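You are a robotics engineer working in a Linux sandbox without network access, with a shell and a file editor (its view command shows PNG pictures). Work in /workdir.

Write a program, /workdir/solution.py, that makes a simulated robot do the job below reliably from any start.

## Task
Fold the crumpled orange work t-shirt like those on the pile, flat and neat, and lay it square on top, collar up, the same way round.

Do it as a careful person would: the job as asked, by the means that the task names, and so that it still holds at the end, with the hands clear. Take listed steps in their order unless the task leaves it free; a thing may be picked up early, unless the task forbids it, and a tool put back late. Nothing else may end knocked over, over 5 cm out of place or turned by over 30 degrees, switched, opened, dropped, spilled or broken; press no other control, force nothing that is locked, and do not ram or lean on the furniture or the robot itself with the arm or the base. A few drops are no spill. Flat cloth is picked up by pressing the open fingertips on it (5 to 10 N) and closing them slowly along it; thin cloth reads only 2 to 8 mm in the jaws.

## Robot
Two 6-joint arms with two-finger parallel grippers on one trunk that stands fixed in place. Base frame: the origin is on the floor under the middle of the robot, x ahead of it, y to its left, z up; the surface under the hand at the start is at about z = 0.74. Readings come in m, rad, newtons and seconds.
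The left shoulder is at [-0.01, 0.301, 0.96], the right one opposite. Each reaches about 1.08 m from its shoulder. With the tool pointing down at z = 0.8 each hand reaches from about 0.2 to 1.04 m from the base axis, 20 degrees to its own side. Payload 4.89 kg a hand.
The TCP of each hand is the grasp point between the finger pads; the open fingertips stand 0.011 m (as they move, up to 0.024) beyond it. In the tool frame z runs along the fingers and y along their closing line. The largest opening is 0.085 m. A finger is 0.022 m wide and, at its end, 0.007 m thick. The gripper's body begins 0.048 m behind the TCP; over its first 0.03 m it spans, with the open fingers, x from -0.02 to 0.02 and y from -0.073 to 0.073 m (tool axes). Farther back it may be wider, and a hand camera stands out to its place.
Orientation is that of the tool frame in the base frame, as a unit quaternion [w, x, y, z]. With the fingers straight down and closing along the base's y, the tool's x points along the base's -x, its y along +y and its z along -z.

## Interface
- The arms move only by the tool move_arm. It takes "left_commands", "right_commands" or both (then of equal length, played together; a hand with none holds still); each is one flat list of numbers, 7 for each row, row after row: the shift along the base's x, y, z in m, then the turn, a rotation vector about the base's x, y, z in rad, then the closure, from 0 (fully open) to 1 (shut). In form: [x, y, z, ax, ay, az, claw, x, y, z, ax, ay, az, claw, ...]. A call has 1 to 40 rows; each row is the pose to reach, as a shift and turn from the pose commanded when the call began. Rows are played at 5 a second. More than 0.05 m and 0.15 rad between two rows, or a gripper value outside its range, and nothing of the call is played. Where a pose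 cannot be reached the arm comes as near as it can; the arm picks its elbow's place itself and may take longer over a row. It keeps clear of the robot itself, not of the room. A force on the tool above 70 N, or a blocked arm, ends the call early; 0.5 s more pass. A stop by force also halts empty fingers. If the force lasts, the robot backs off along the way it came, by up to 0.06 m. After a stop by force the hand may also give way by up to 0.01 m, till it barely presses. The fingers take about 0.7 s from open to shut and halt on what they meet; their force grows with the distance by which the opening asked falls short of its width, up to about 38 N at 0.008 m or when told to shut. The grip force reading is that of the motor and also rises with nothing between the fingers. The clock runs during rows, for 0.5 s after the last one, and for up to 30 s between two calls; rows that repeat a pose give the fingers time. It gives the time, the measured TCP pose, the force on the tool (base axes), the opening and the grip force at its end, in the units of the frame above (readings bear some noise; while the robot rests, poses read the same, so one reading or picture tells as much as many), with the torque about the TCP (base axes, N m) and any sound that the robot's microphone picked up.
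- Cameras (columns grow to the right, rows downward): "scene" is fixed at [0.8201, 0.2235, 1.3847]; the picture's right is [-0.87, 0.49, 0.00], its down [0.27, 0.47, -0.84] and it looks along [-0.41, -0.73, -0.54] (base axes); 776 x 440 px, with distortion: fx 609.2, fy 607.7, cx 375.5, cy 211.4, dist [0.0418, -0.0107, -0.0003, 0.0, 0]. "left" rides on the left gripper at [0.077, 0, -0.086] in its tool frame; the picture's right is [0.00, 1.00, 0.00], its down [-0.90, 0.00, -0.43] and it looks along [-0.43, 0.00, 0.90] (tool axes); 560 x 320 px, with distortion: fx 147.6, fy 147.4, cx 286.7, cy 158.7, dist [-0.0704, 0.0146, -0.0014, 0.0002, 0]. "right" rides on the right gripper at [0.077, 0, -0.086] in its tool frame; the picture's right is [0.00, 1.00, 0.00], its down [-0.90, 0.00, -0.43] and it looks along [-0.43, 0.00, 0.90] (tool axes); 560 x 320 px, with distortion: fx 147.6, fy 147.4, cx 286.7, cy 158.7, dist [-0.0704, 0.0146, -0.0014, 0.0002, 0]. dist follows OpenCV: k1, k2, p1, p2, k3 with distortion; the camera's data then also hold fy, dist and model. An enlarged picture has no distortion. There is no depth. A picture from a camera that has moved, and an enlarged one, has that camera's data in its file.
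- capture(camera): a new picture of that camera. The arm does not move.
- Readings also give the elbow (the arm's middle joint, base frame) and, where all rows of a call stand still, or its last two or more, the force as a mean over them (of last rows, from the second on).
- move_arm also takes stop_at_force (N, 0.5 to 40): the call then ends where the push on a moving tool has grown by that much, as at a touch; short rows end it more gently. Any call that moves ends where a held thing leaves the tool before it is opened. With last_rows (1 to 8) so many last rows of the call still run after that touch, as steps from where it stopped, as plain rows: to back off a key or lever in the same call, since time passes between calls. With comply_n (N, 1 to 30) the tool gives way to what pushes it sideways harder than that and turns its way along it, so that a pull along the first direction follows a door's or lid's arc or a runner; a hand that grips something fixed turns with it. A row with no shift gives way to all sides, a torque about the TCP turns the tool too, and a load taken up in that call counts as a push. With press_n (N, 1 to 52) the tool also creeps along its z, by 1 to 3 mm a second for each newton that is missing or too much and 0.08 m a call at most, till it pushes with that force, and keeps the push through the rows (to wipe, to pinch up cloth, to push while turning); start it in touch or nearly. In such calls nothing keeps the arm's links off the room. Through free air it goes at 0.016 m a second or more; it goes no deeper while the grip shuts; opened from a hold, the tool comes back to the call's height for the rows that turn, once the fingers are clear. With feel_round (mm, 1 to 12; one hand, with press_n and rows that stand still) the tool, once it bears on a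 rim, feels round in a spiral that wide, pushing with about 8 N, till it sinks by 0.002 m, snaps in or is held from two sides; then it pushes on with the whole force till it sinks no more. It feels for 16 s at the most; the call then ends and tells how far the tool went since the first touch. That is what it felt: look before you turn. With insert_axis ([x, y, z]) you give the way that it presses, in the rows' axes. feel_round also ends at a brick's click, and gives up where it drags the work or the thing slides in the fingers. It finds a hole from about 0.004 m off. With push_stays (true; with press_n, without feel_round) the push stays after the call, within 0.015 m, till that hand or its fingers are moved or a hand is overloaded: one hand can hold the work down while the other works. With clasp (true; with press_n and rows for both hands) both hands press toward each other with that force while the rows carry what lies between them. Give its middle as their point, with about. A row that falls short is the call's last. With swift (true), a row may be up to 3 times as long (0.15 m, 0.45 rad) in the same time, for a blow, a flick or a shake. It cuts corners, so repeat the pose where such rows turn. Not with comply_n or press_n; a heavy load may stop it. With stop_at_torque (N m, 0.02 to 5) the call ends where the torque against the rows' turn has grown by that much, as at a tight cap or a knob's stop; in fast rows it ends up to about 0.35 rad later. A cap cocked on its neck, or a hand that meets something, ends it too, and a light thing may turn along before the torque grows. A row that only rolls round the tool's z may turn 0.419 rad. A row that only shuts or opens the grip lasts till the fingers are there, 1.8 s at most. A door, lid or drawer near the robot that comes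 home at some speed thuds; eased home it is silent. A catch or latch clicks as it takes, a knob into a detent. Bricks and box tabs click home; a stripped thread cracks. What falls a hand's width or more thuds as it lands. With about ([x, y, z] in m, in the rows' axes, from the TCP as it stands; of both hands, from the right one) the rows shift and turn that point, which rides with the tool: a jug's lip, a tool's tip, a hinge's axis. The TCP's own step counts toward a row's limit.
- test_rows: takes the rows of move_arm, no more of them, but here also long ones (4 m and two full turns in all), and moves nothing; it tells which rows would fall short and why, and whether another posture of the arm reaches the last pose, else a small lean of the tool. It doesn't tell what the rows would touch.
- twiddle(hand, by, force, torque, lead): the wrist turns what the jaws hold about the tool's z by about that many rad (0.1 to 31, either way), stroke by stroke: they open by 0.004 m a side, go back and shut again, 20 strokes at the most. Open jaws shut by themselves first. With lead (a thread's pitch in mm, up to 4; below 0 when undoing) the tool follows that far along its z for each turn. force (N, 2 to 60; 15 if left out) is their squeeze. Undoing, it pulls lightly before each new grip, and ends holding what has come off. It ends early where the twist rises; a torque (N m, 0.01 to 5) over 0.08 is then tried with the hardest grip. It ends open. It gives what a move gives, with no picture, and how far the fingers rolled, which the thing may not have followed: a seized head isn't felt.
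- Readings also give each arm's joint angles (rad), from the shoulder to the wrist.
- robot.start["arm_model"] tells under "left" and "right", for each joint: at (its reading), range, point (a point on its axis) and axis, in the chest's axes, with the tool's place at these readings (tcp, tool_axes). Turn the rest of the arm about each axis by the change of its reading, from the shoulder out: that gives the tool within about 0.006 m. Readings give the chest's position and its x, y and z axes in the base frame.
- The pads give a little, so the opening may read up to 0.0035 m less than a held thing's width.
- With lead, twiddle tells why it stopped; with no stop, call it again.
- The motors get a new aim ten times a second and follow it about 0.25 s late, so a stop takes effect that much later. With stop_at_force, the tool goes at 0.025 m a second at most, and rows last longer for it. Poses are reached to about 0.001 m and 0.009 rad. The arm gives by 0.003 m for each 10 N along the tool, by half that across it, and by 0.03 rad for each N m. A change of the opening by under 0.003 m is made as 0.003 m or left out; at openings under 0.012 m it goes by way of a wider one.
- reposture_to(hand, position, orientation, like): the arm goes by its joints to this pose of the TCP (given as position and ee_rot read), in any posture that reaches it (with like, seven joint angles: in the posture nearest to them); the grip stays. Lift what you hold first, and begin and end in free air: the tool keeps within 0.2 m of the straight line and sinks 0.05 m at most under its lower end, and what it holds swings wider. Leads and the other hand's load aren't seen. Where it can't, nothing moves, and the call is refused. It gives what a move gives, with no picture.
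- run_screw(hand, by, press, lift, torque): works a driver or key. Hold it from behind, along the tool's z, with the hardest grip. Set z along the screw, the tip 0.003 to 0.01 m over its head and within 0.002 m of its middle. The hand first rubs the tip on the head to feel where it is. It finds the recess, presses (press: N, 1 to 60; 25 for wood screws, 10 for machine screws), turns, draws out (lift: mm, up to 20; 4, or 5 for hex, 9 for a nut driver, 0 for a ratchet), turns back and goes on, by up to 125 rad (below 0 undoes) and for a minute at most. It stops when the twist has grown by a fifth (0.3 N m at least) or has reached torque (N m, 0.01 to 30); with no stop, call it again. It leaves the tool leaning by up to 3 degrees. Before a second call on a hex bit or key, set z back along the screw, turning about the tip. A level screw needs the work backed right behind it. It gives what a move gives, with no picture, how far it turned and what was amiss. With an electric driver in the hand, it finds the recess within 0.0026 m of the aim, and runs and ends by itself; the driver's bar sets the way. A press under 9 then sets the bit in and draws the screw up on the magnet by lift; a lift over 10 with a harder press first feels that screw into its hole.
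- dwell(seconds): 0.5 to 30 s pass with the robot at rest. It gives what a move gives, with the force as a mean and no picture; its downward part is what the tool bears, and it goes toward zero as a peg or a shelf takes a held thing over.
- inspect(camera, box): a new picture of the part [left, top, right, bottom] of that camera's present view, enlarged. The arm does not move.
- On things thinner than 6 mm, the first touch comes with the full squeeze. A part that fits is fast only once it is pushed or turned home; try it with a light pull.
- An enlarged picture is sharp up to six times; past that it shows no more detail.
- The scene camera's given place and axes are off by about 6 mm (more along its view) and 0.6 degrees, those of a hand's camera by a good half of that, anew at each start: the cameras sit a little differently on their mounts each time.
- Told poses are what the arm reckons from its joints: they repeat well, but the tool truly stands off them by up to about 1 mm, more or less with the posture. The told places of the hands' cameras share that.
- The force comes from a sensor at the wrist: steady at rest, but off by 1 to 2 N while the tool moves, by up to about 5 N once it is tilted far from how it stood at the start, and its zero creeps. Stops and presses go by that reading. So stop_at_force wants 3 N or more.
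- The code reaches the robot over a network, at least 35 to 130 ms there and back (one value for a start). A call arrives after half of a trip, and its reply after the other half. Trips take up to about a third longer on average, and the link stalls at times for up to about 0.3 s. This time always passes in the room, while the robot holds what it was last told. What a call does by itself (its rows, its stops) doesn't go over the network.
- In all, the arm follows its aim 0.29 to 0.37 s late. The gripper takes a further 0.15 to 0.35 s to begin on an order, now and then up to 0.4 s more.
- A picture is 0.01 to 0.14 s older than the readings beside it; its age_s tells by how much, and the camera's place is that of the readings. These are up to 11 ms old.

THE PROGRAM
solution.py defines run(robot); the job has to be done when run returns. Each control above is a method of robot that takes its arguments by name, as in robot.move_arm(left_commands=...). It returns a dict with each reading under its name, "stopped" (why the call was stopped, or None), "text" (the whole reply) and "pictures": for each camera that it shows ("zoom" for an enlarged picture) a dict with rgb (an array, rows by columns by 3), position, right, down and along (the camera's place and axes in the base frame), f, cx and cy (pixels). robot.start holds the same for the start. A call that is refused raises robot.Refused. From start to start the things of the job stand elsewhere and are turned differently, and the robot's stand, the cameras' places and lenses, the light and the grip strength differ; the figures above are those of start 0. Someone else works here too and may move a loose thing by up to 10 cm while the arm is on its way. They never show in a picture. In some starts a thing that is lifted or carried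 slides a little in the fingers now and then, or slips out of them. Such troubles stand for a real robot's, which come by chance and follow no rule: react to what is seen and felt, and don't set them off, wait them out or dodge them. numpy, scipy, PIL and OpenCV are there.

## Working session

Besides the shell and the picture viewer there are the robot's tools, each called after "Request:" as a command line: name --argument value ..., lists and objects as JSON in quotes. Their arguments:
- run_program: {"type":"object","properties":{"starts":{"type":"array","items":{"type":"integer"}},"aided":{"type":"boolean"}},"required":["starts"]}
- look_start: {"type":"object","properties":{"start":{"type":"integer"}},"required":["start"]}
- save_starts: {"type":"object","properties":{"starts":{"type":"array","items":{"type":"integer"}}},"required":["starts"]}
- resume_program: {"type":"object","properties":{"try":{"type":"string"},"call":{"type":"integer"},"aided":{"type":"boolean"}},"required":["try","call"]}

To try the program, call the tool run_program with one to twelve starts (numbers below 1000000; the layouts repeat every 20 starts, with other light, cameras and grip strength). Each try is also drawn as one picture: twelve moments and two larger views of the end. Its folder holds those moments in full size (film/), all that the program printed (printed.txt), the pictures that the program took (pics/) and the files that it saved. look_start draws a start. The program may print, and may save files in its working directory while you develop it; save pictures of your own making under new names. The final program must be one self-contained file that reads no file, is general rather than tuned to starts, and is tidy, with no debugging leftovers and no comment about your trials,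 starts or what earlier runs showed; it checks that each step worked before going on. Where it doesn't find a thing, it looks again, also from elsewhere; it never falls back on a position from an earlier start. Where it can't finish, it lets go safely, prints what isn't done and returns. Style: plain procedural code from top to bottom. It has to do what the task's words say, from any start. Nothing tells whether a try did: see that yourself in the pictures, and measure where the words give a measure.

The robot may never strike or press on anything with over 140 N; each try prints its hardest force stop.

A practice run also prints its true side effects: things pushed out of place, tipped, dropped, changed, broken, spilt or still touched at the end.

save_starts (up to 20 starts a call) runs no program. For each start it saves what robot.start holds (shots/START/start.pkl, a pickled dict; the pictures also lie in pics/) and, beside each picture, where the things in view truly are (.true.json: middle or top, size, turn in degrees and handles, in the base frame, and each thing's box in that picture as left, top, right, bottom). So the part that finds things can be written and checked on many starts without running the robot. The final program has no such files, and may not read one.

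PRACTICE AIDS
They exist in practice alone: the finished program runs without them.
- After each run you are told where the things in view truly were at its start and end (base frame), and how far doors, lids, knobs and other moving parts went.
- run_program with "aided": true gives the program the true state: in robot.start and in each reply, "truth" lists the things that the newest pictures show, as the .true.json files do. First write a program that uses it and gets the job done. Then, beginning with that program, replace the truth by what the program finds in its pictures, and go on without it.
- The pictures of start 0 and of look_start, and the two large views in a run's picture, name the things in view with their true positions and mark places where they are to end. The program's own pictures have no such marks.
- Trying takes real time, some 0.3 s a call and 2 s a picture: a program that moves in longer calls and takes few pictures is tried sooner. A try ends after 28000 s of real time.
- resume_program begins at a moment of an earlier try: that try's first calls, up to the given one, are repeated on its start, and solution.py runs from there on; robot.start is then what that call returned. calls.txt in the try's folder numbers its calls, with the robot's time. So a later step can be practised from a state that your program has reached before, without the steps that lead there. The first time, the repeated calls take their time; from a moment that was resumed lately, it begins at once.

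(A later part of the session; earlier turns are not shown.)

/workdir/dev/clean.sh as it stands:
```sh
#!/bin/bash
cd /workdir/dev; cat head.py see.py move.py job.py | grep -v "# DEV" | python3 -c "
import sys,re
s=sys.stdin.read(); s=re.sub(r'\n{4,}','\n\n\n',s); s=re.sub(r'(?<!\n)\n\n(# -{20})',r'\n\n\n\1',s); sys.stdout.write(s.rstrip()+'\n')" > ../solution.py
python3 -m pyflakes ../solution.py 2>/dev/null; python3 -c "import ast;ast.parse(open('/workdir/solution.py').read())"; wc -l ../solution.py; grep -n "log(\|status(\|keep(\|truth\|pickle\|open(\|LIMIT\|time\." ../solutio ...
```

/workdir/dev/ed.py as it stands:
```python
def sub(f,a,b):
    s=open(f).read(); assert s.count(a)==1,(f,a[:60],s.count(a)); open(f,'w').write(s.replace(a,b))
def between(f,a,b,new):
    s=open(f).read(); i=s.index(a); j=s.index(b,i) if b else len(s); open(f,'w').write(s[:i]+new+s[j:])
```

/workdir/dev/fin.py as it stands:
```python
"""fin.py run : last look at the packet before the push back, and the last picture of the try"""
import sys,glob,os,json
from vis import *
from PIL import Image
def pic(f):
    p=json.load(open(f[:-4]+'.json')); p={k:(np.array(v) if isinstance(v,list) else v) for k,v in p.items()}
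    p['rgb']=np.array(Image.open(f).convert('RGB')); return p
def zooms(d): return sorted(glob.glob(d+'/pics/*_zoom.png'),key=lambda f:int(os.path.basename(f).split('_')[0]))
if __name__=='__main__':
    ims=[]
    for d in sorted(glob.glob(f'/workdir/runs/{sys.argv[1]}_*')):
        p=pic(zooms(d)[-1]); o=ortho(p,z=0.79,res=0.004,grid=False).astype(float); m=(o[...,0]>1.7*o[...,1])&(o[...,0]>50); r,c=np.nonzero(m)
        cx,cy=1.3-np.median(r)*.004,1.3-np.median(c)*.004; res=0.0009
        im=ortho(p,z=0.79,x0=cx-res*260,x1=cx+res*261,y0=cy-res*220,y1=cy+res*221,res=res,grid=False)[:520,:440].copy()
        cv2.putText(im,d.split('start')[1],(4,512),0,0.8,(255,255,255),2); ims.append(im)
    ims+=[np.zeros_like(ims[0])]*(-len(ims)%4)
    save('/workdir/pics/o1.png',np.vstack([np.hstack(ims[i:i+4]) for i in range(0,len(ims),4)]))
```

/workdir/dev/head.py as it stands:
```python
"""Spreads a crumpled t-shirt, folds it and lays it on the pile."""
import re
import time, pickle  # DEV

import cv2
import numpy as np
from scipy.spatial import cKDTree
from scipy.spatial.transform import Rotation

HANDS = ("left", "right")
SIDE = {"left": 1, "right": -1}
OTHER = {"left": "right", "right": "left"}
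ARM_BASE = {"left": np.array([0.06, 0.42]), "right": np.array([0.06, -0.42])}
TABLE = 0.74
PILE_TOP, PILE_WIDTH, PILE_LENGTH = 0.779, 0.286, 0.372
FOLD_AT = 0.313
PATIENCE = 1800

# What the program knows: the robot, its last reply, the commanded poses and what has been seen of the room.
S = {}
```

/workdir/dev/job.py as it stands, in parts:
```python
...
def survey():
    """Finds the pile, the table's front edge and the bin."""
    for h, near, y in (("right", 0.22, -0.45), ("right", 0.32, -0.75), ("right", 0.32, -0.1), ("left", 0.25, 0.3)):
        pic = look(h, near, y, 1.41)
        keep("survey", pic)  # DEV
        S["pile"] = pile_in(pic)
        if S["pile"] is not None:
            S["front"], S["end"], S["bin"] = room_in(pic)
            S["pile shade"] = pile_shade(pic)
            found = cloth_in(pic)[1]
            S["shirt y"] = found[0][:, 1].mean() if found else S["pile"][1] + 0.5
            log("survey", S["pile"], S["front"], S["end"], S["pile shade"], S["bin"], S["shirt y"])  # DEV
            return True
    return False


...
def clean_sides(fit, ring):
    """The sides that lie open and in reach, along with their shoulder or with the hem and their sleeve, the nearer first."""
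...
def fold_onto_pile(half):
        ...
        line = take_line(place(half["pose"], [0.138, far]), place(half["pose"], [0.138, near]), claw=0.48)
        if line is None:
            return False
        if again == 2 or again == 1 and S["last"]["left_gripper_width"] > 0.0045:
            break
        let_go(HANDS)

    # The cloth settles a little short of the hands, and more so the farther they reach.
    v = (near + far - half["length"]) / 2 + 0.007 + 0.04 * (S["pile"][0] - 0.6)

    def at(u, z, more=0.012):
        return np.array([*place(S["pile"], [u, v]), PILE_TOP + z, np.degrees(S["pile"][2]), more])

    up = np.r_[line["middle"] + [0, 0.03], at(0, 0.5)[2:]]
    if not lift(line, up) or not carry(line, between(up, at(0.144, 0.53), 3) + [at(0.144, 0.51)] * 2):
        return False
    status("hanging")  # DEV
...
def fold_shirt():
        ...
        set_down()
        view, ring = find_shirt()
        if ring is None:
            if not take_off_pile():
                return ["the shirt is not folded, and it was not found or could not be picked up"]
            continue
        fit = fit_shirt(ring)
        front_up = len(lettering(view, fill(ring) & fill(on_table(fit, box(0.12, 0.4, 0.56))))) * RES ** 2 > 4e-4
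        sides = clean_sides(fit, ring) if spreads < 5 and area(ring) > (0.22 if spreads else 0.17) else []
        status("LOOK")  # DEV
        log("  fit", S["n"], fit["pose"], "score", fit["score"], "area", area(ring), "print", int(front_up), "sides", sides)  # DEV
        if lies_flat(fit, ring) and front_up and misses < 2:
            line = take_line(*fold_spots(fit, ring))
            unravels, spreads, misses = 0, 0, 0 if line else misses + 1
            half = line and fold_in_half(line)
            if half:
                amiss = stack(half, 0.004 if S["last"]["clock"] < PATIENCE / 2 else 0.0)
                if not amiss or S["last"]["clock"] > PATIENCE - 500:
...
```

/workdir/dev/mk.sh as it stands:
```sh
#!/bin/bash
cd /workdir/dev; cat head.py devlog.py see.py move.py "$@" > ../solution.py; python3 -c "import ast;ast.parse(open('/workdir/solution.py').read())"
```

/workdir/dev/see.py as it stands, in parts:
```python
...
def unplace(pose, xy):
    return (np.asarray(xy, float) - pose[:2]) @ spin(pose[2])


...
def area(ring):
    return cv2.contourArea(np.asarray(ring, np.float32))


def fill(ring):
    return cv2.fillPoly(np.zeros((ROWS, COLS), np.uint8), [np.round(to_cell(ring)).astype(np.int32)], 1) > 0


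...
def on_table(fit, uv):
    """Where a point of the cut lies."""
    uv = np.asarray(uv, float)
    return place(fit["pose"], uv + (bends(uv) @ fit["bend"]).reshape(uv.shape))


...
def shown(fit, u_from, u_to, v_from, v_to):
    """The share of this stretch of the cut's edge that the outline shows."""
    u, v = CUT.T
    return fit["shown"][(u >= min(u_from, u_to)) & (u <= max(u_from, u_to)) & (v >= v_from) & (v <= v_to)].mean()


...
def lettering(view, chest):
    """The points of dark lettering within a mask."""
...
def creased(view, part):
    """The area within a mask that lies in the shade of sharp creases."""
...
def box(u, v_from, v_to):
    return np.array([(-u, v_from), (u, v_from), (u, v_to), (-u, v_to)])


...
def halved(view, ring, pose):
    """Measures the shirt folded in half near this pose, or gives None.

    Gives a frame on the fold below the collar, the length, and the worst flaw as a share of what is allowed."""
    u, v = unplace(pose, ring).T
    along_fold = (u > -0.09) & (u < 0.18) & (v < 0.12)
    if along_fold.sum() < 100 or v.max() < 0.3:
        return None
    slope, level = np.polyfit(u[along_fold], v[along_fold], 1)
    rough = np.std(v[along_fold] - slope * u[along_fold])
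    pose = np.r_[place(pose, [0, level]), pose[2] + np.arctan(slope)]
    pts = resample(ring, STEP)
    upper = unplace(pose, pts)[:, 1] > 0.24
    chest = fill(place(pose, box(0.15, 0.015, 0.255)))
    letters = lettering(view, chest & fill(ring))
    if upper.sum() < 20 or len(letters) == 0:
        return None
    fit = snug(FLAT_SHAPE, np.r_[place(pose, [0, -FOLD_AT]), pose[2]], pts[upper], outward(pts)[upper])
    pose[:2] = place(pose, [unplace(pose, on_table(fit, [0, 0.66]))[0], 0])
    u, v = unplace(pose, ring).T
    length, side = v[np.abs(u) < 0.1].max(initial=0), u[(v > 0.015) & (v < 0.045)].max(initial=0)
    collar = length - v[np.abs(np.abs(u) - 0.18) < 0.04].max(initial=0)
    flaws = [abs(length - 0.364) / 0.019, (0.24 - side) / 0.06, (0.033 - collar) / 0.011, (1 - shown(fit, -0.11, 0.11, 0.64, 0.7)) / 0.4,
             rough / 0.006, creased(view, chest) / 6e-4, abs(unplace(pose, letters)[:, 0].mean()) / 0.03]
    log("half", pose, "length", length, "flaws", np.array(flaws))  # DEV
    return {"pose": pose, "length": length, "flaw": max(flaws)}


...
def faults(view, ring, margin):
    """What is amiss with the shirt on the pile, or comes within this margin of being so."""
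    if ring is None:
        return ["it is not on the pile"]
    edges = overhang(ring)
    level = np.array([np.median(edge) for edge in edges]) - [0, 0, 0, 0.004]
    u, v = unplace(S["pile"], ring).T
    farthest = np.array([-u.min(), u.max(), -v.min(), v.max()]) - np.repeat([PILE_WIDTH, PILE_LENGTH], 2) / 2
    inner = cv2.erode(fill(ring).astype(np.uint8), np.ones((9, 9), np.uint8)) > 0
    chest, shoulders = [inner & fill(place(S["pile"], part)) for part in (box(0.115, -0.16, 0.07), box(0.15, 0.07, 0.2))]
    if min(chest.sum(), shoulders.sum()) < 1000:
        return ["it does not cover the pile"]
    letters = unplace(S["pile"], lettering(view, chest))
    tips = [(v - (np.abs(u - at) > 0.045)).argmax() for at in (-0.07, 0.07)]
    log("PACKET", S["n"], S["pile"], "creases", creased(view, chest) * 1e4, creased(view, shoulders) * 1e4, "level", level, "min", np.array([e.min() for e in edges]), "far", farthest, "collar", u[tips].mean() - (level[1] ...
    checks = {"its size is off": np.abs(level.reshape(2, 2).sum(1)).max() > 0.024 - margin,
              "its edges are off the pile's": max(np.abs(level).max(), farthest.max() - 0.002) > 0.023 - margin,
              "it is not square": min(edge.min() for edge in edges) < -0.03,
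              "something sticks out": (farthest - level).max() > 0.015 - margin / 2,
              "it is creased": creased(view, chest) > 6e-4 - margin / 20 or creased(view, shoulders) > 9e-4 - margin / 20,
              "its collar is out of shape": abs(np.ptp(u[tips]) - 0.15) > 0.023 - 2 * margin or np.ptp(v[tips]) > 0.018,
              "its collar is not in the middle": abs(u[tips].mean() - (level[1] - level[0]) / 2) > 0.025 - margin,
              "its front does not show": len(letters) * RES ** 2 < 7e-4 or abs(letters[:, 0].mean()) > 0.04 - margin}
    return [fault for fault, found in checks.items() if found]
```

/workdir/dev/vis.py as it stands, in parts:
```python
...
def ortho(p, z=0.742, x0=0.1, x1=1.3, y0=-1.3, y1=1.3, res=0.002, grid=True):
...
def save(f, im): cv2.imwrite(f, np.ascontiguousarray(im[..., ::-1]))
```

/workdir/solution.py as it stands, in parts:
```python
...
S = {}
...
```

View /workdir/pics/o2.png

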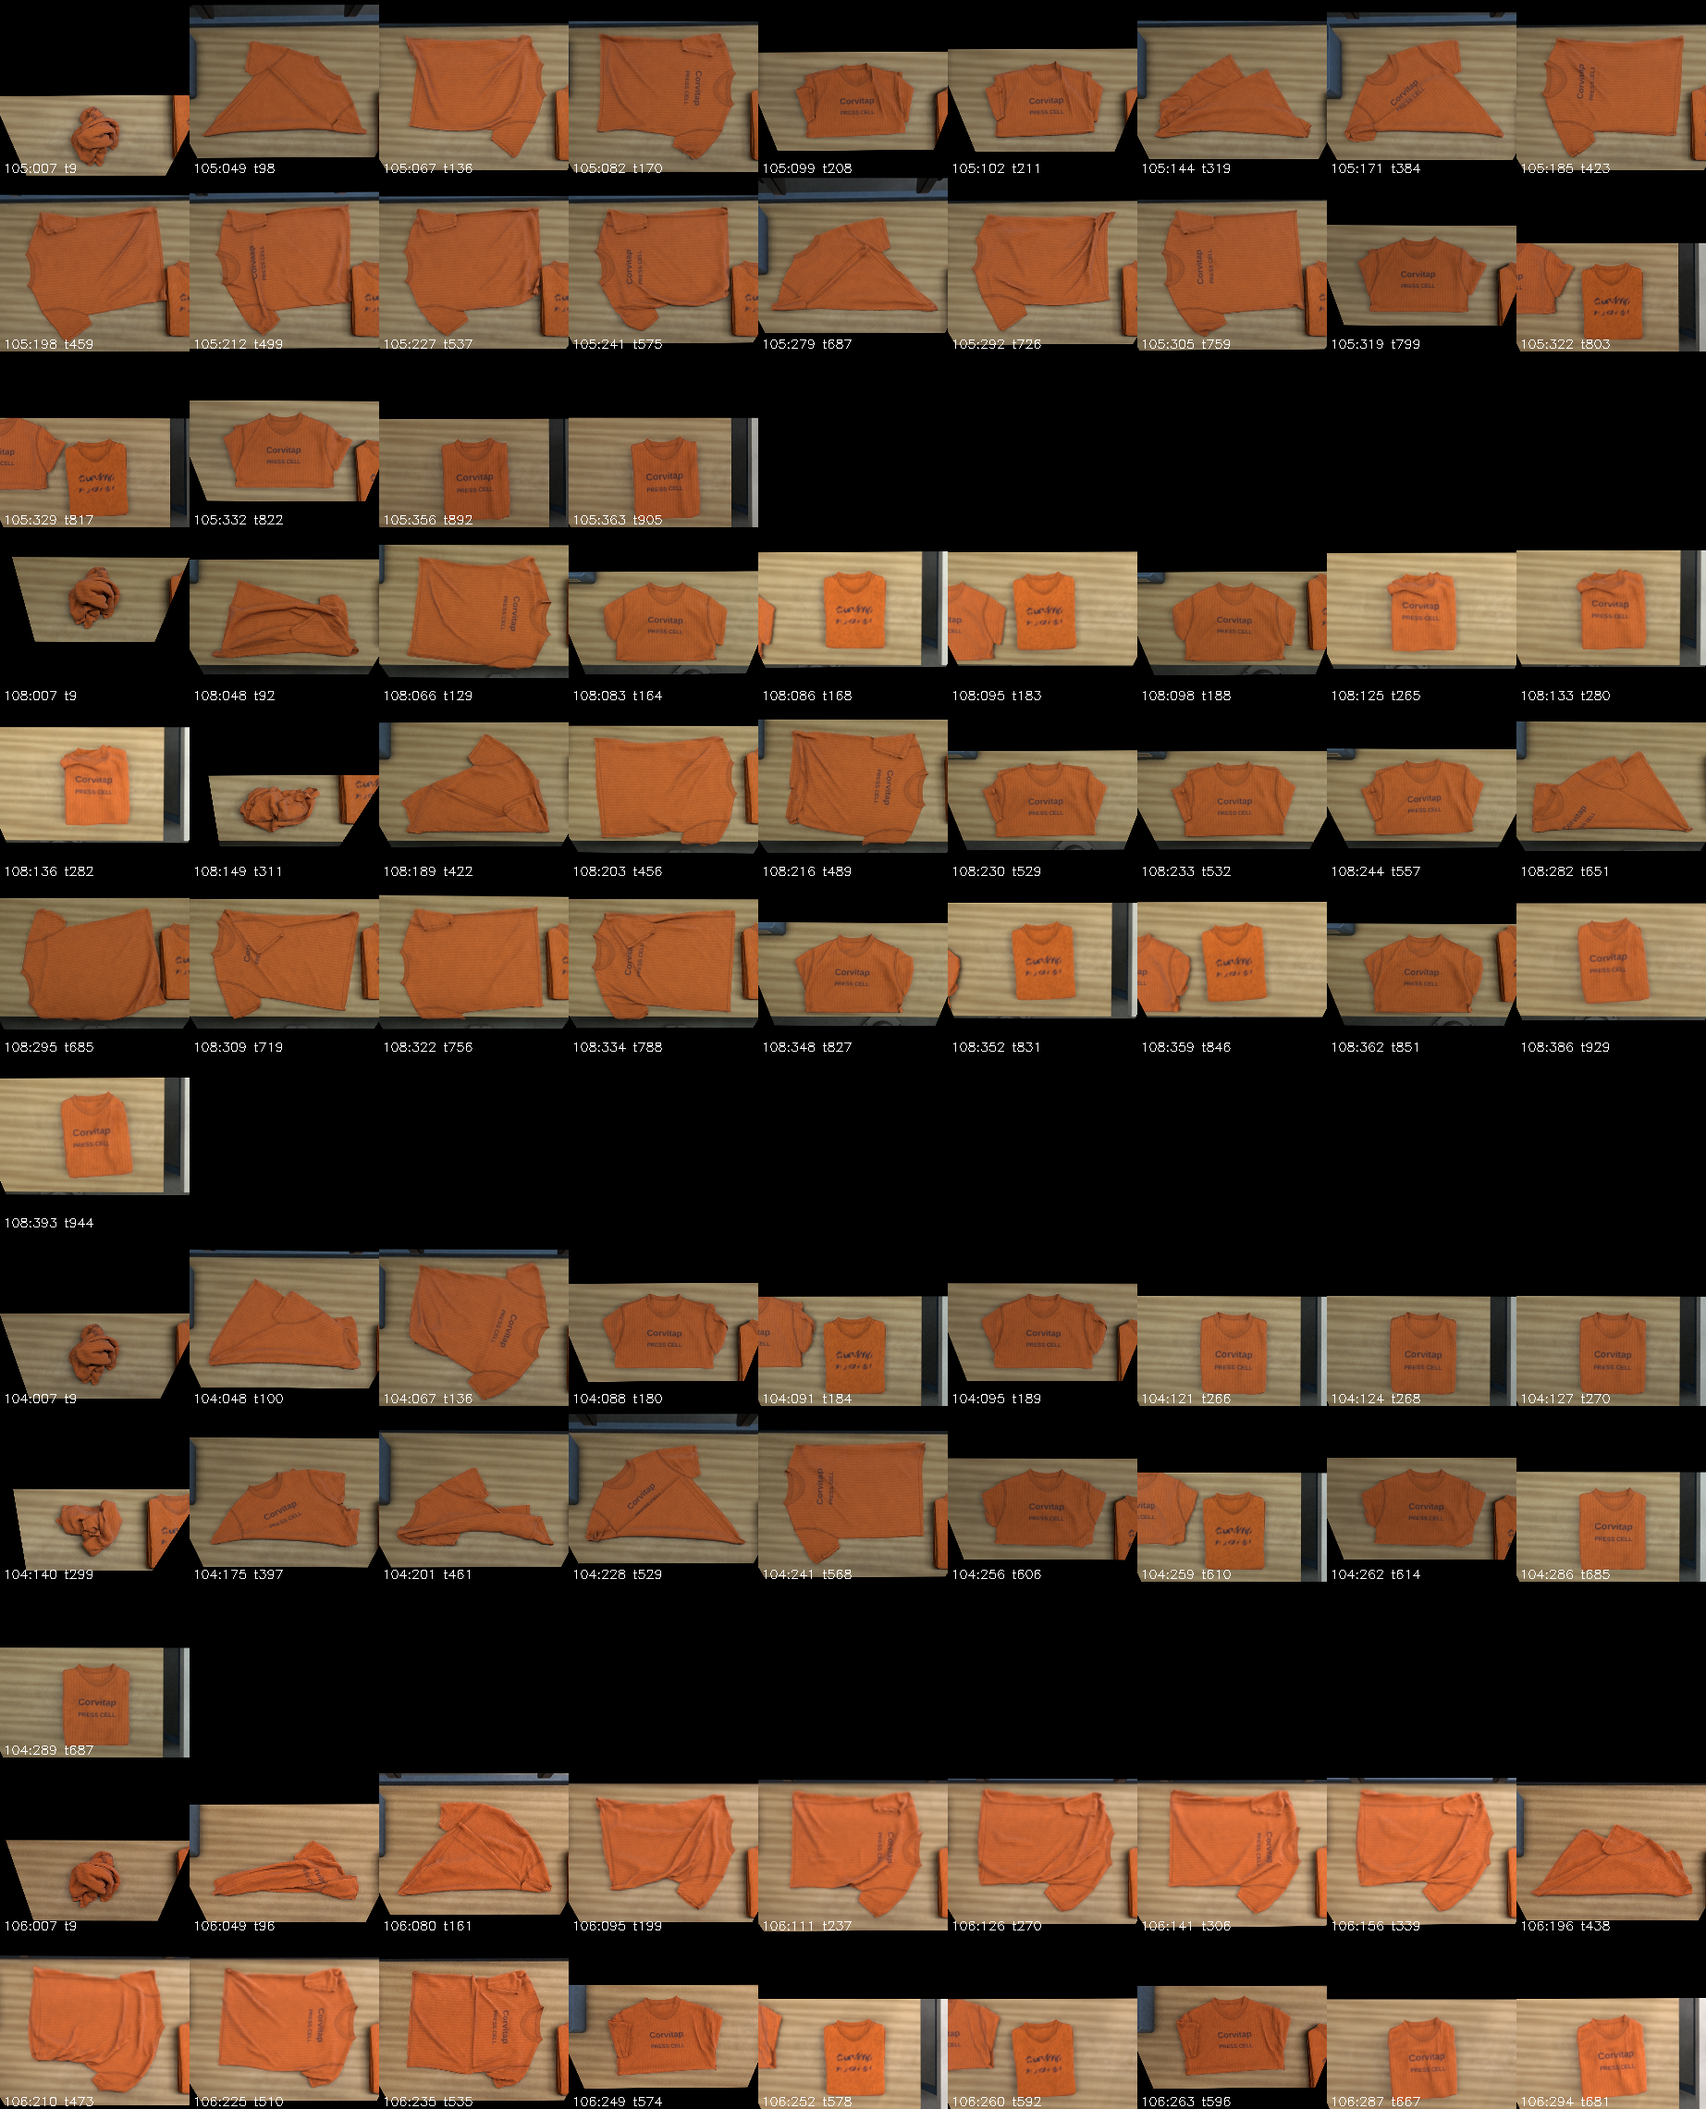

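View /workdir/pics/o1.png

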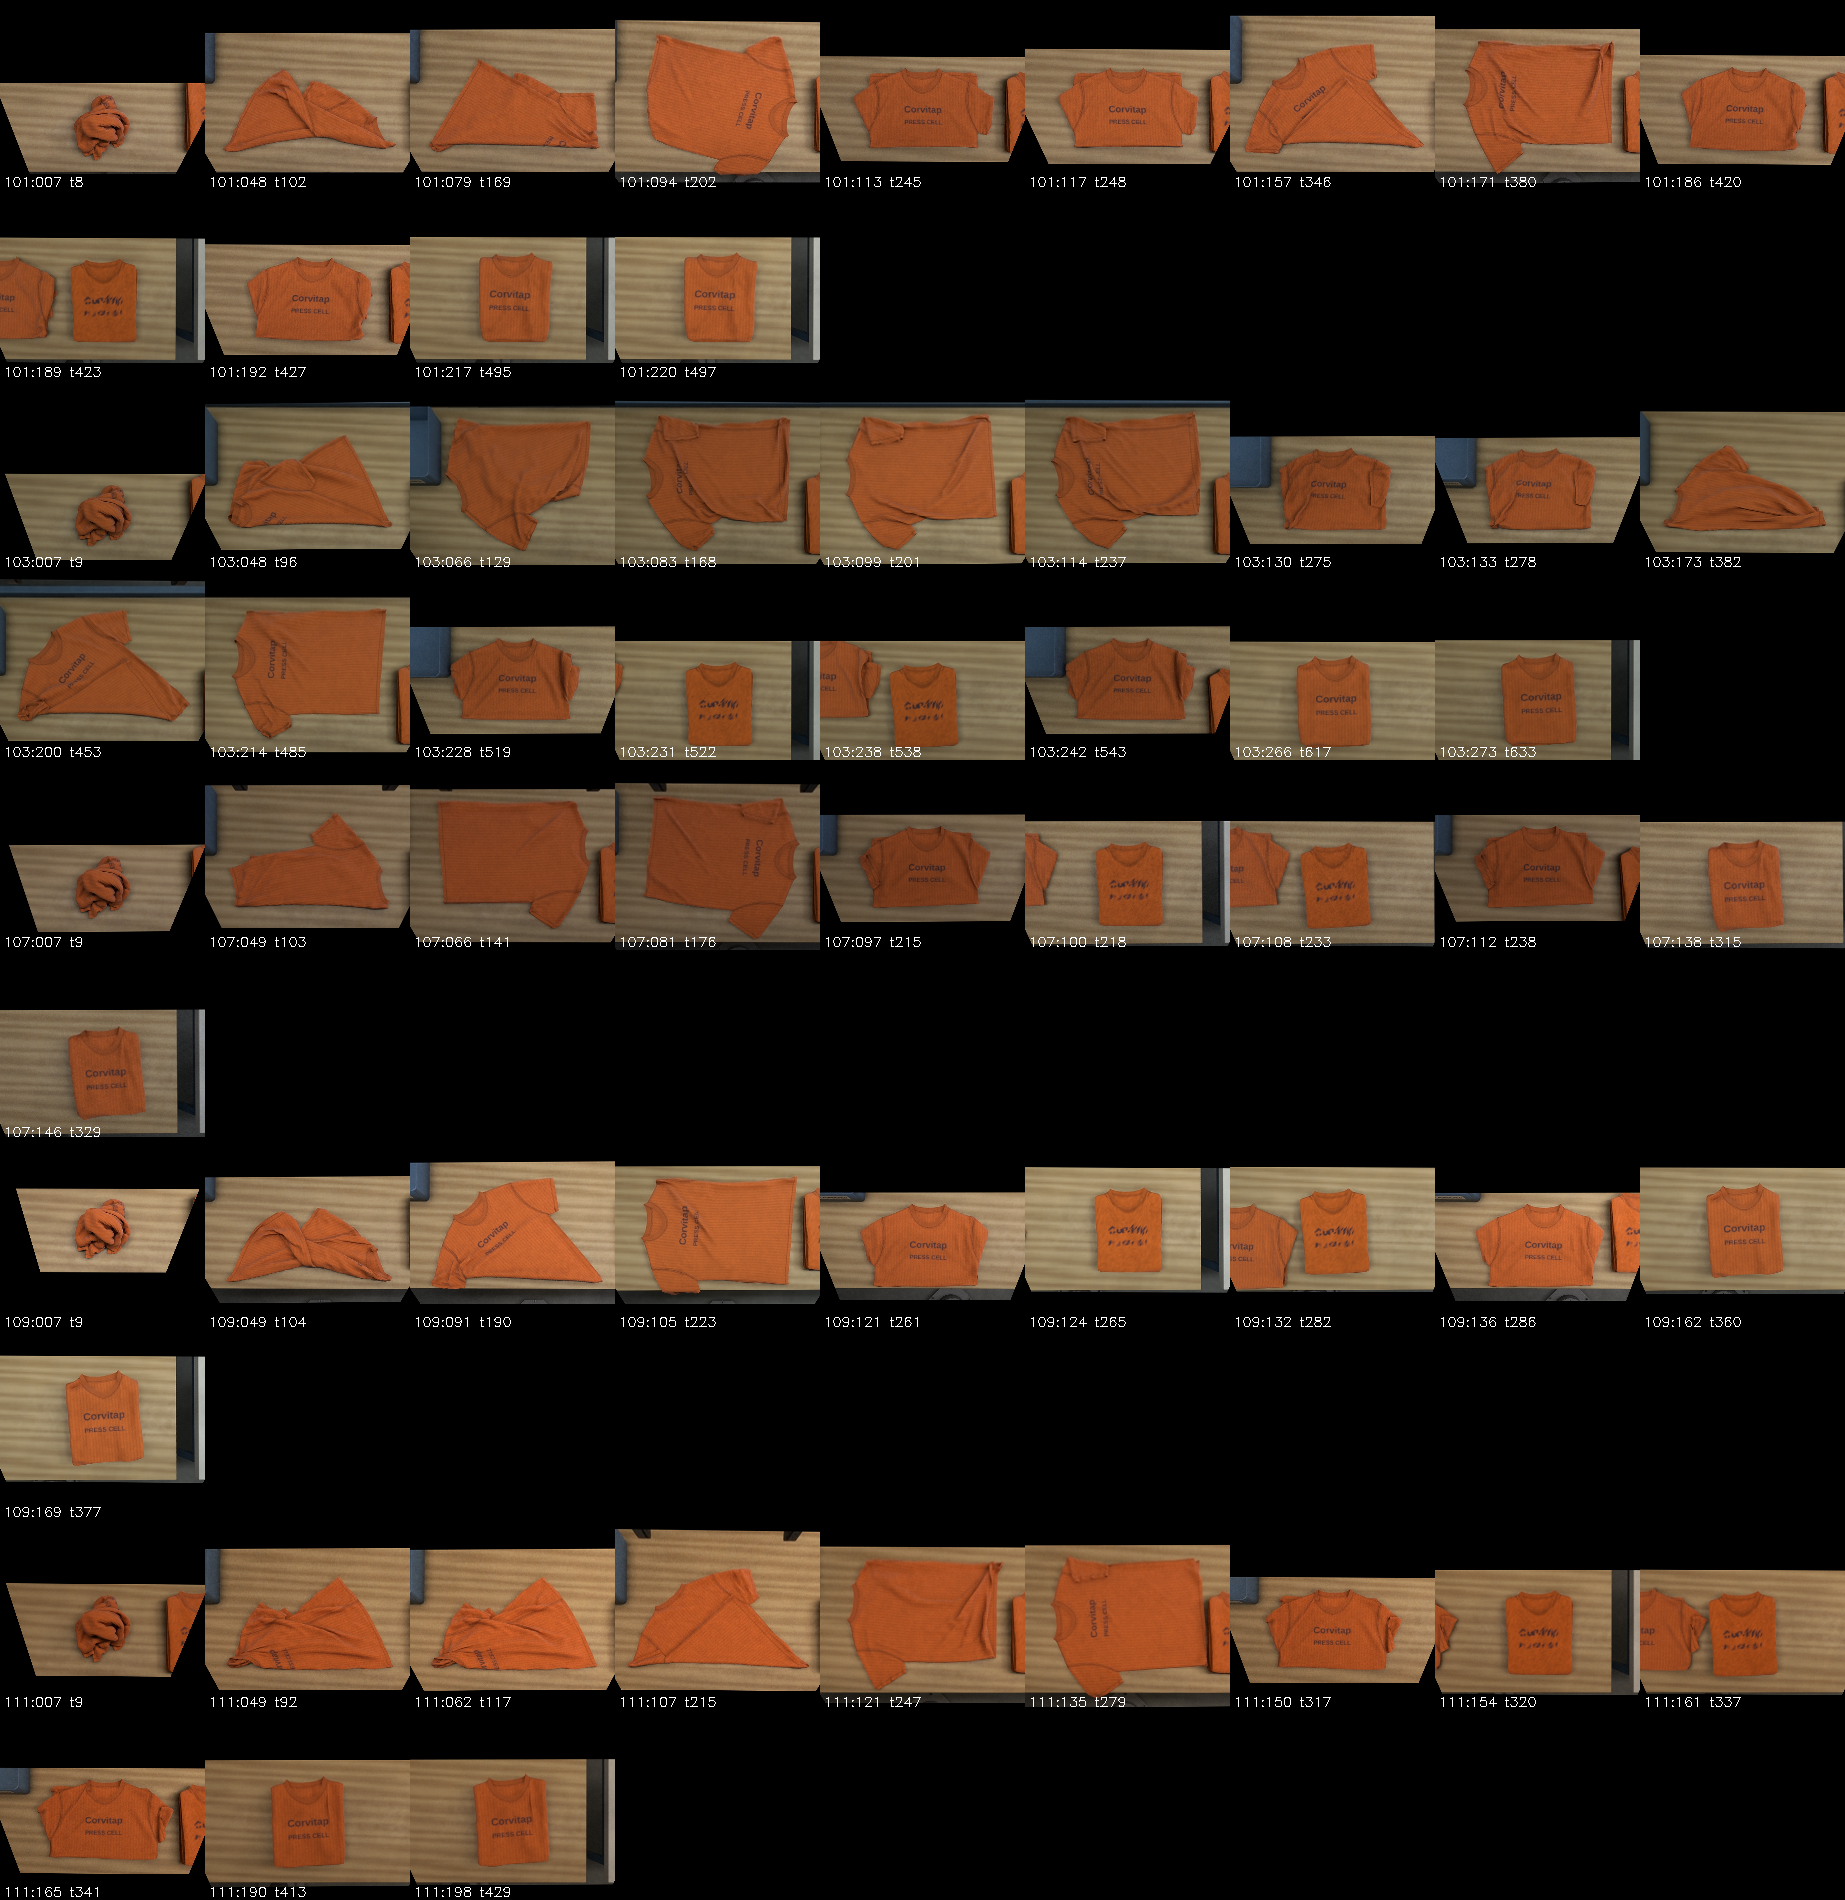

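```bash
cd /workdir/dev; ./mk.sh job.py; cp ../solution.py /tmp/devsol.py; cp solution_v6.py ../solution.py; cat > rej.py <<'EOF'
import sys
from fin import *
G={}; exec(open('/tmp/devsol.py').read(),G); S=G['S']; S['n']=0
G['log']=lambda *a: print('     ',*[np.round(x, 3).tolist() if isinstance(x, (np.ndarray, np.floating, float)) else x for x in a])
Z=lambda s,n: pic(f'/workdir/runs/023_start{s}/pics/{n:03d}_zoom.png')
ims=[]
def show(p,c,res,z,t):
    im=ortho(p,z=z,x0=c[0]-res*230,x1=c[0]+res*231,y0=c[1]-res*220,y1=c[1]+res*221,res=res,grid=False)[:460,:440].copy(); cv2.putText(im,t,(4,454),0,0.7,(255,255,255),2); ims.append(im); return im
for s,a,b,g in ((100,98,128,(0.62,-0.225,-1.52)),(104,91,121,(0.47,-0.275,-1.56)),(108,95,125,(0.667,-0.18,-1.51)),(110,317,343,(0.766,-0.072,-1.52))):
    P=S['pile']=G['pile_in'](Z(s,a),np.array(g)); S['pile shade']=G['pile_shade'](Z(s,a))
    view,ring=G['on_pile'](Z(s,b)); print(s,G['faults'](view,ring,0.004))
    im=show(Z(s,b),P,0.001,0.794,str(s))
    for r,col in ((G['place'](P,G['box'](.143,-.186,.186)),(0,0,255)),(ring,(0,255,0))):
        cv2.polylines(im,[np.c_[(P[1]+.001*221-r[:,1])/.001,(P[0]+.001*231-r[:,0])/.001].round().astype(np.int32)],True,col)
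for s,n,P in ((101,113,(.57,-.274)),(103,130,(.47,-.574)),(105,99,(.47,-.374)),(108,230,(.67,-.374)),(100,85,(.63,-.924)),(104,88,(.47,-.274)),(108,83,(.67,-.374)),(110,306,(.77,-.474))):
    S['pile']=np.r_[P,-1.56]; p=Z(s,n); view,rings=G['cloth_in'](p); r=rings[0]
    m=r[r[:,0]<r[:,0].min()+0.04]; pose=np.array([np.median(m[:,0]),(m[:,1].min()+m[:,1].max())/2-(0.03 if s==100 else 0),-np.pi/2])
    print(s,n); G['halved'](view,r,pose); show(p,r.mean(0),0.0015,0.745,f'{s}:{n}')
save('/workdir/pics/o1.png',np.vstack([np.hstack(ims[i:i+4]) for i in range(0,len(ims),4)]))
EOF
python3 rej.py
```

```text
      PACKET 0 [0.622, -0.228, -1.526] creases 2.96 3.24 level [-0.005, -0.001, -0.012, 0.009] min [-0.01, -0.006, -0.021, 0.004] far [0.001, -0.0, -0.01, -0.01] collar -0.021 0.142 0.002 print 28.48 [-0.021, 0.014]
100 ['its collar is not in the middle']
      PACKET 0 [0.471, -0.276, -1.558] creases 0.36 3.88 level [0.005, 0.002, -0.007, 0.004] min [0.001, -0.003, -0.01, 0.001] far [0.006, 0.004, -0.002, -0.004] collar -0.003 0.134 0.008 print 31.48 [-0.004, -0.024]
104 ['its collar is out of shape']
      PACKET 0 [0.669, -0.178, -1.524] creases 3.52 9.36 level [0.004, -0.001, -0.005, -0.016] min [-0.004, -0.006, -0.008, -0.032] far [0.013, 0.001, -0.001, -0.023] collar -0.017 0.165 0.02 print 23.72 [-0.015, 0.001]
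108 ['its size is off', 'it is not square', 'it is creased', 'its collar is out of shape']
      PACKET 0 [0.765, -0.072, -1.54] creases 0.52 0.0 level [0.008, 0.002, -0.028, 0.005] min [-0.039, -0.006, -0.034, 0.008] far [0.009, 0.008, -0.022, -0.008] collar 0.015 0.144 0.002 print 26.28 [0.013, 0.001]
110 ['its size is off', "its edges are off the pile's", 'it is not square']
101 113
      half [0.412, 0.222, -1.568] length 0.352 flaws [0.623, -0.142, 1.31, 0.0, 0.092, 0.013, 0.118]
103 130
      half [0.399, 0.157, -1.555] length 0.364 flaws [0.006, 0.104, 0.056, 0.0, 0.133, 0.34, 0.706]
105 99
      half [0.412, 0.127, -1.521] length 0.348 flaws [0.865, 0.195, 0.832, 0.214, 0.104, 1.6, 0.04]
108 230
      half [0.427, 0.301, -1.548] length 0.356 flaws [0.439, 0.063, 1.08, 0.0, 0.102, 0.0, 0.015]
100 85
      half [0.36, 0.151, -1.413] length 0.377 flaws [0.67, 0.694, 1.778, 0.071, 2.723, 0.0, 1.092]
104 88
      half [0.402, 0.21, -1.562] length 0.358 flaws [0.292, 0.095, 0.15, 0.0, 0.099, 0.147, 0.099]
108 83
      half [0.421, 0.287, -1.557] length 0.383 flaws [0.975, 0.108, 0.355, 0.0, 0.098, 0.0, 0.293]
110 306
      half [0.507, 0.375, -1.561] length 0.354 flaws [0.523, -0.396, 0.579, 0.0, 0.263, 0.0, 0.26]
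```

View /workdir/pics/o1.png

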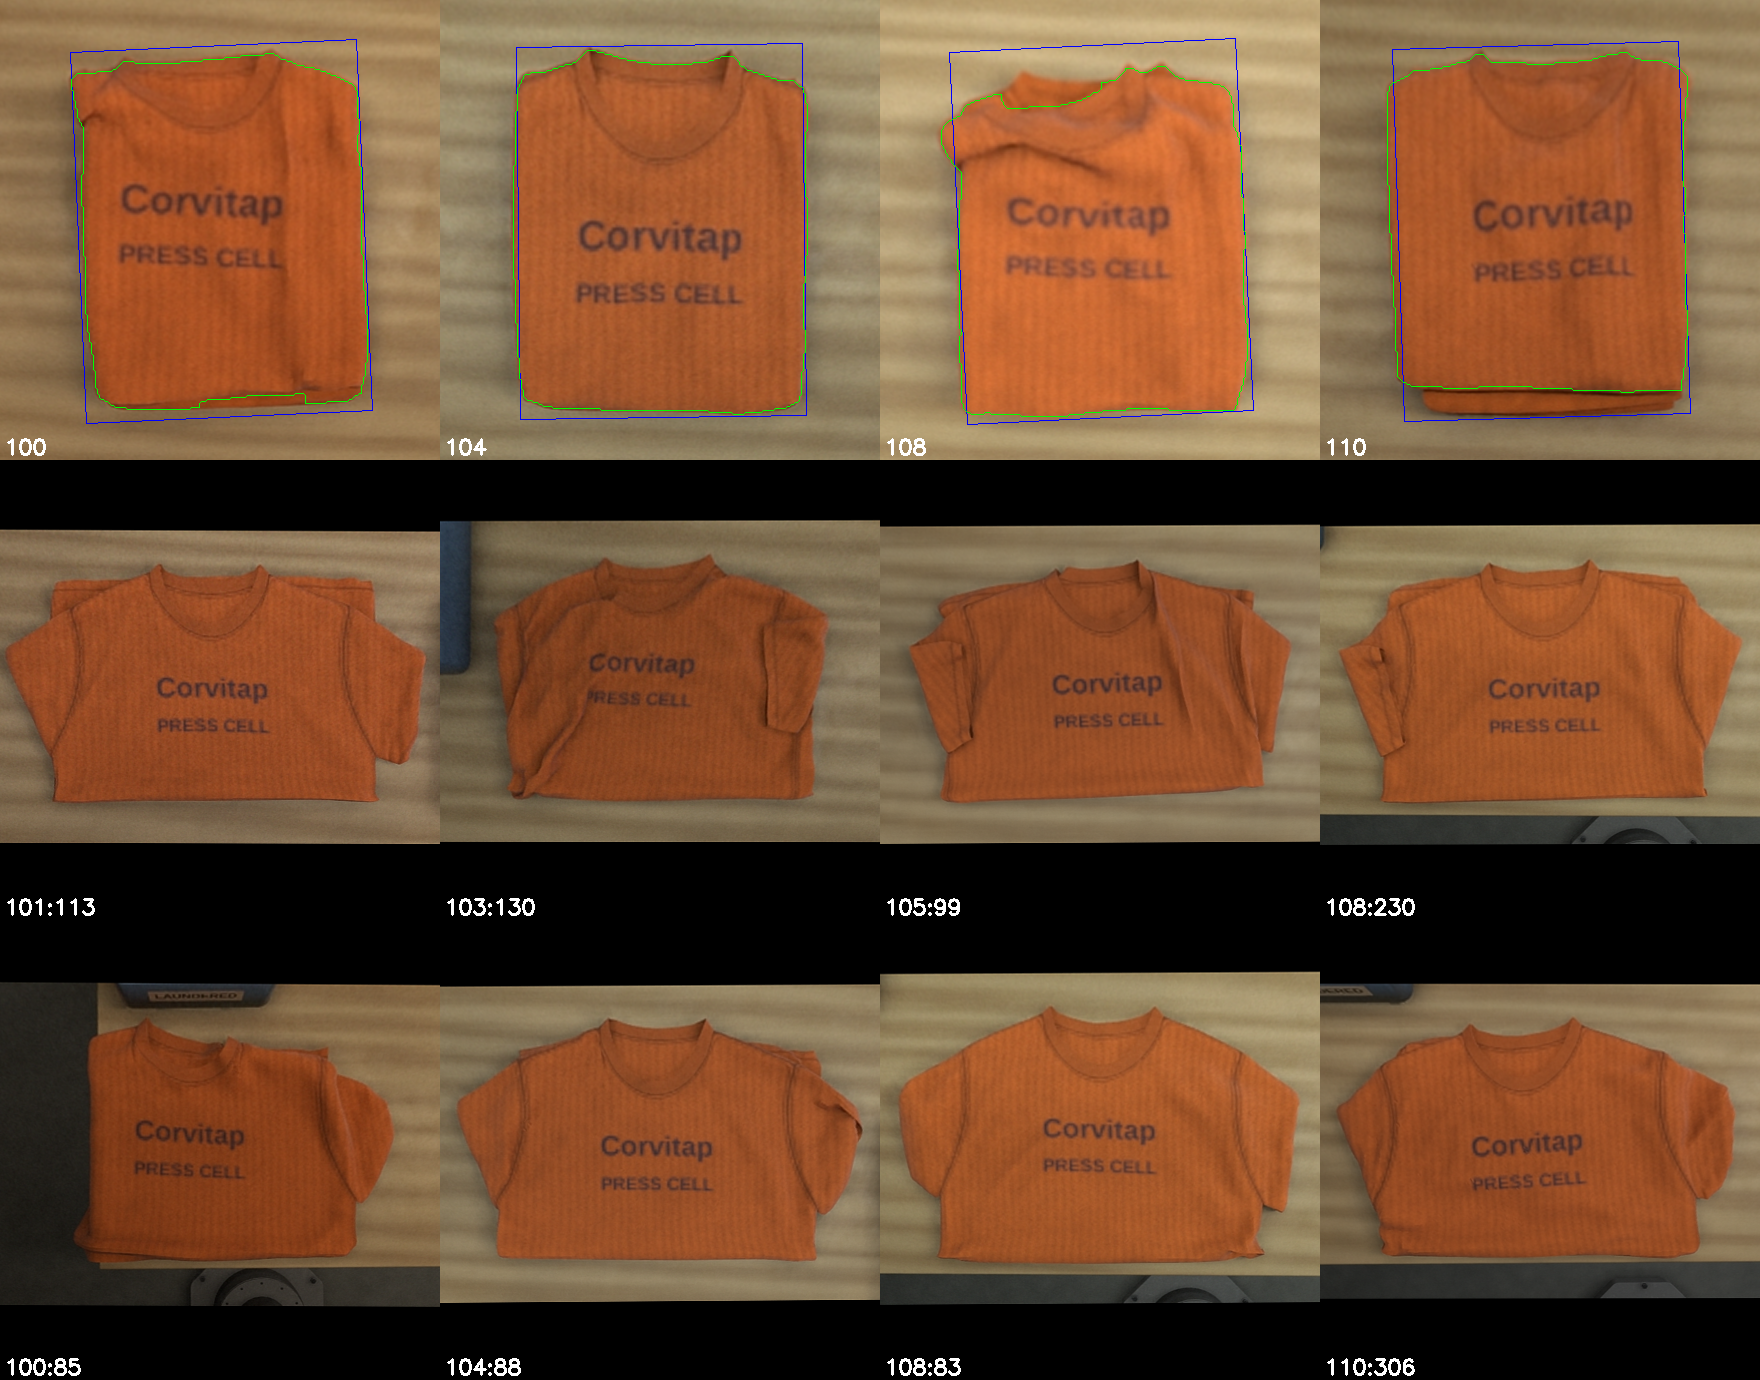

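```bash
cd /workdir/dev; cat > t_anchor.py <<'EOF'
import sys,re
from fin import *
from multiprocessing import Pool
cv2.setNumThreads(1)
G={}; exec(open('/tmp/devsol.py').read(),G); S=G['S']; S['n']=0; G['log']=lambda *a:0
globals().update({k:G[k] for k in ('unplace','on_table','fill','box','lettering','RES')})
def one(d):
    ps=[pic(f) for f in zooms(d)]; out=[]
    sv=pic(sorted(glob.glob(d+'/pics/00[1-9]_right.png'))[0]); S['pile']=G['pile_in'](sv)
    for a,b in zip(ps,ps[1:]):
        if abs(a['position'][2]-1.36)<0.012 and abs(b['position'][2]-1.30)<0.012:
            view,rings=G['cloth_in'](a); ring=rings[0]; fit=G['fit_shirt'](ring)
            sp=G['fold_spots'](fit,ring); L=lettering(view,fill(ring)&fill(on_table(fit,box(0.12,0.4,0.56))))
            if len(L)<50: continue
            e=sp[1]-sp[0]; e/=np.linalg.norm(e); n=np.array([-e[1],e[0]]); 
            dist=lambda p:(np.array(p)-sp[0])@n
            dl=dist(L); col=dist(on_table(fit,[0,0.655])); hem=dist(on_table(fit,[0,0.]))
            v2,r2=G['cloth_in'](b); r=r2[0]; m=r[r[:,0]<r[:,0].min()+0.04]
            h=G['halved'](v2,r,np.array([np.median(m[:,0]),(m[:,1].min()+m[:,1].max())/2,-np.pi/2]))
            if h: out.append((d[-3:],h['length'],dl.mean(),np.percentile(dl,5),np.percentile(dl,95),col,hem,len(L)*4e-2,np.degrees(fit['pose'][2])%360))
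    return out
if __name__=='__main__':
    R=sum(Pool(2).map(one,sorted(glob.glob('/workdir/runs/02[123]_*'))),[])
    pickle.dump(R,open('/tmp/R.pkl','wb'))
    for r in sorted(R,key=lambda r:r[1]): print(r[0],*['%.3f'%x for x in r[1:7]],'%.0f %.0f'%r[7:])
    A=np.array([r[1:] for r in R]); print(np.round(np.corrcoef(A.T)[0],2),A.std(0).round(4),A.mean(0).round(4))
EOF
time python3 t_anchor.py
```

```text
t80 0.342 0.156 0.114 0.177 0.327 -0.314 21 1
105 0.348 0.157 0.114 0.176 0.325 -0.302 13 177
t72 0.350 0.137 0.123 0.151 0.319 -0.324 14 10
101 0.352 0.161 0.122 0.179 0.326 -0.313 16 167
t87 0.353 0.161 0.118 0.182 0.324 -0.313 14 172
110 0.354 0.161 0.116 0.180 0.322 -0.311 13 181
t61 0.355 0.160 0.113 0.177 0.328 -0.316 14 175
t73 0.355 0.162 0.119 0.180 0.323 -0.321 13 175
111 0.356 0.158 0.114 0.176 0.332 -0.311 14 4
108 0.356 0.154 0.112 0.175 0.329 -0.310 19 174
t60 0.357 0.150 0.105 0.171 0.318 -0.319 14 182
t80 0.357 0.164 0.127 0.194 0.324 -0.314 9 359
t70 0.358 0.154 0.113 0.174 0.331 -0.314 17 355
t92 0.358 0.166 0.125 0.182 0.328 -0.320 10 5
107 0.358 0.160 0.119 0.179 0.328 -0.314 13 174
104 0.358 0.154 0.113 0.173 0.327 -0.313 13 163
t85 0.359 0.167 0.121 0.184 0.323 -0.310 12 177
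t99 0.359 0.160 0.116 0.176 0.329 -0.312 14 184
t80 0.359 0.158 0.114 0.179 0.330 -0.315 17 175
t68 0.361 0.161 0.118 0.181 0.330 -0.315 20 176
t66 0.361 0.177 0.133 0.196 0.321 -0.309 8 177
t76 0.362 0.153 0.109 0.166 0.315 -0.324 7 359
105 0.362 0.158 0.114 0.176 0.326 -0.312 13 4
100 0.363 0.166 0.124 0.185 0.323 -0.307 19 8
103 0.363 0.159 0.114 0.178 0.319 -0.320 17 358
106 0.363 0.150 0.106 0.167 0.323 -0.305 10 178
103 0.364 0.178 0.144 0.196 0.328 -0.308 13 7
t64 0.364 0.161 0.118 0.180 0.327 -0.314 9 174
t94 0.365 0.159 0.115 0.178 0.328 -0.311 17 175
t95 0.365 0.149 0.107 0.170 0.318 -0.322 20 359
t95 0.365 0.158 0.114 0.176 0.322 -0.318 13 357
t90 0.366 0.166 0.123 0.187 0.332 -0.316 20 2
t81 0.366 0.172 0.127 0.193 0.309 -0.314 15 176
t62 0.366 0.158 0.114 0.177 0.323 -0.313 17 175
t88 0.367 0.160 0.117 0.180 0.333 -0.319 19 177
100 0.367 0.160 0.117 0.181 0.327 -0.307 16 177
104 0.368 0.160 0.117 0.179 0.325 -0.322 15 360
110 0.368 0.150 0.107 0.170 0.325 -0.309 19 4
109 0.368 0.153 0.108 0.175 0.331 -0.314 22 355
t83 0.369 0.166 0.122 0.187 0.337 -0.328 15 4
101 0.371 0.158 0.118 0.178 0.317 -0.317 11 359
t86 0.372 0.157 0.119 0.172 0.326 -0.321 10 174
102 0.373 0.158 0.114 0.178 0.331 -0.312 17 2
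t63 0.374 0.162 0.120 0.176 0.328 -0.322 9 6
t81 0.375 0.164 0.120 0.182 0.329 -0.320 15 4
108 0.378 0.169 0.125 0.188 0.337 -0.322 13 357
108 0.383 0.169 0.128 0.187 0.333 -0.299 19 174
[ 1.    0.28  0.17  0.24  0.24 -0.1   0.04  0.1 ] [7.800000e-03 7.100000e-03 7.100000e-03 7.900000e-03 5.500000e-03
 5.800000e-03 3.639200e+00 1.228329e+02] [ 3.62400e-01  1.59900e-01  1.17600e-01  1.78800e-01  3.25900e-01
 -3.14600e-01  1.46051e+01  1.67025e+02]
real	1m11.862s
user	2m15.886s
sys	0m3.877s
```

```bash
cd /workdir/dev; cat > e17.py <<'EOF'
from ed import *
sub('head.py','FOLD_AT = 0.313\nPATIENCE = 1800','FOLD_AT = 0.311  # how far above the hem the shirt is halved\nPATIENCE = 2400  # seconds on the robot\'s clock')
sub('job.py','''        sides = clean_sides(fit, ring) if spreads < 5 and area(ring) > (0.22 if spreads else 0.17) else []
''','''        worth_spreading = spreads < (3 if front_up else 5) and area(ring) > (0.22 if spreads else 0.17)
        sides = clean_sides(fit, ring) if worth_spreading else []
''')
sub('see.py','abs(np.ptp(u[tips]) - 0.15) > 0.023 - 2 * margin','abs(np.ptp(u[tips]) - 0.147) > 0.025 - 1.5 * margin')
sub('job.py','+ 0.007 + 0.04 * (S["pile"][0] - 0.6)','+ 0.006 + 0.025 * (S["pile"][0] - 0.6)')
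sub('see.py','abs(length - 0.364) / 0.019','abs(length - 0.363) / 0.015')
sub('see.py','''    flaws = [abs(length - 0.363) / 0.015, (0.24 - side) / 0.06, (0.033 - collar) / 0.011, (1 - shown(fit, -0.11, 0.11, 0.64, 0.7)) / 0.4,
             rough / 0.006, creased(view, chest) / 6e-4, abs(unplace(pose, letters)[:, 0].mean()) / 0.03]
''','''    flaws = [abs(length - 0.363) / 0.015, (0.24 - side) / 0.06, rough / 0.006,
             (0.033 - collar) / 0.011, (1 - shown(fit, -0.11, 0.11, 0.64, 0.7)) / 0.4,
             creased(view, chest) / 6e-4, abs(unplace(pose, letters)[:, 0].mean()) / 0.03]
''')
EOF
python3 e17.py && ./clean.sh && diff solution_v6.py ../solution.py; python3 /tmp/fake3.py; sed -n 1,30p ../solution.py; grep -n "#" ../solution.py; awk 'length>140 {print FNR": "length}' ../solution.py
```

```text
1035 ../solution.py
survey -> True 3
unravel -> True 69
spread -> True 95
fold_in_half -> {'pose': array([ 0.41507728,  0.25542982, -1.60878896]), 'length': np. 126
fold_onto_pile -> True 189
pat_down -> None 207
faults -> ['it is not on the pile'] 211
return_pile -> True 212
stack -> ['it is not on the pile'] 212
Not done: it is not on the pile.
take_off_pile -> True 237
True
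"""Spreads a crumpled t-shirt, folds it and lays it on the pile."""
import re

import cv2
import numpy as np
from scipy.spatial import cKDTree
from scipy.spatial.transform import Rotation

HANDS = ("left", "right")
SIDE = {"left": 1, "right": -1}
OTHER = {"left": "right", "right": "left"}
ARM_BASE = {"left": np.array([0.06, 0.42]), "right": np.array([0.06, -0.42])}
TABLE = 0.74
PILE_TOP, PILE_WIDTH, PILE_LENGTH = 0.779, 0.286, 0.372
FOLD_AT = 0.311  # how far above the hem the shirt is halved
PATIENCE = 2400  # seconds on the robot's clock

# What the program knows: the robot, its last reply, the commanded poses and what has been seen of the room.
S = {}


# ---------------------------------------------------------------- seeing

RES = 0.002
X_TOP, Y_LEFT, ROWS, COLS = 1.3, 1.3, 600, 1300


def spin(a):
    return np.array([[np.cos(a), -np.sin(a)], [np.sin(a), np.cos(a)]])

15:FOLD_AT = 0.311  # how far above the hem the shirt is halved
16:PATIENCE = 2400  # seconds on the robot's clock
18:# What the program knows: the robot, its last reply, the commanded poses and what has been seen of the room.
22:# ---------------------------------------------------------------- seeing
121:# The outlines of the flat shirt (its cut) and of a folded one: u runs across from the middle, v toward the collar.
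364:# ---------------------------------------------------------------- moving
603:# ---------------------------------------------------------------- looking
687:# ---------------------------------------------------------------- spreading
839:# ---------------------------------------------------------------- folding
918:    # The first pinch raises a ridge; it takes another to catch all layers, with the hem that lies underneath.
928:    # The cloth settles a little short of the hands, and more so the farther they reach.
123: 147
124: 144
322: 144
407: 144
444: 169
487: 156
519: 163
702: 159
851: 150
875: 151
```

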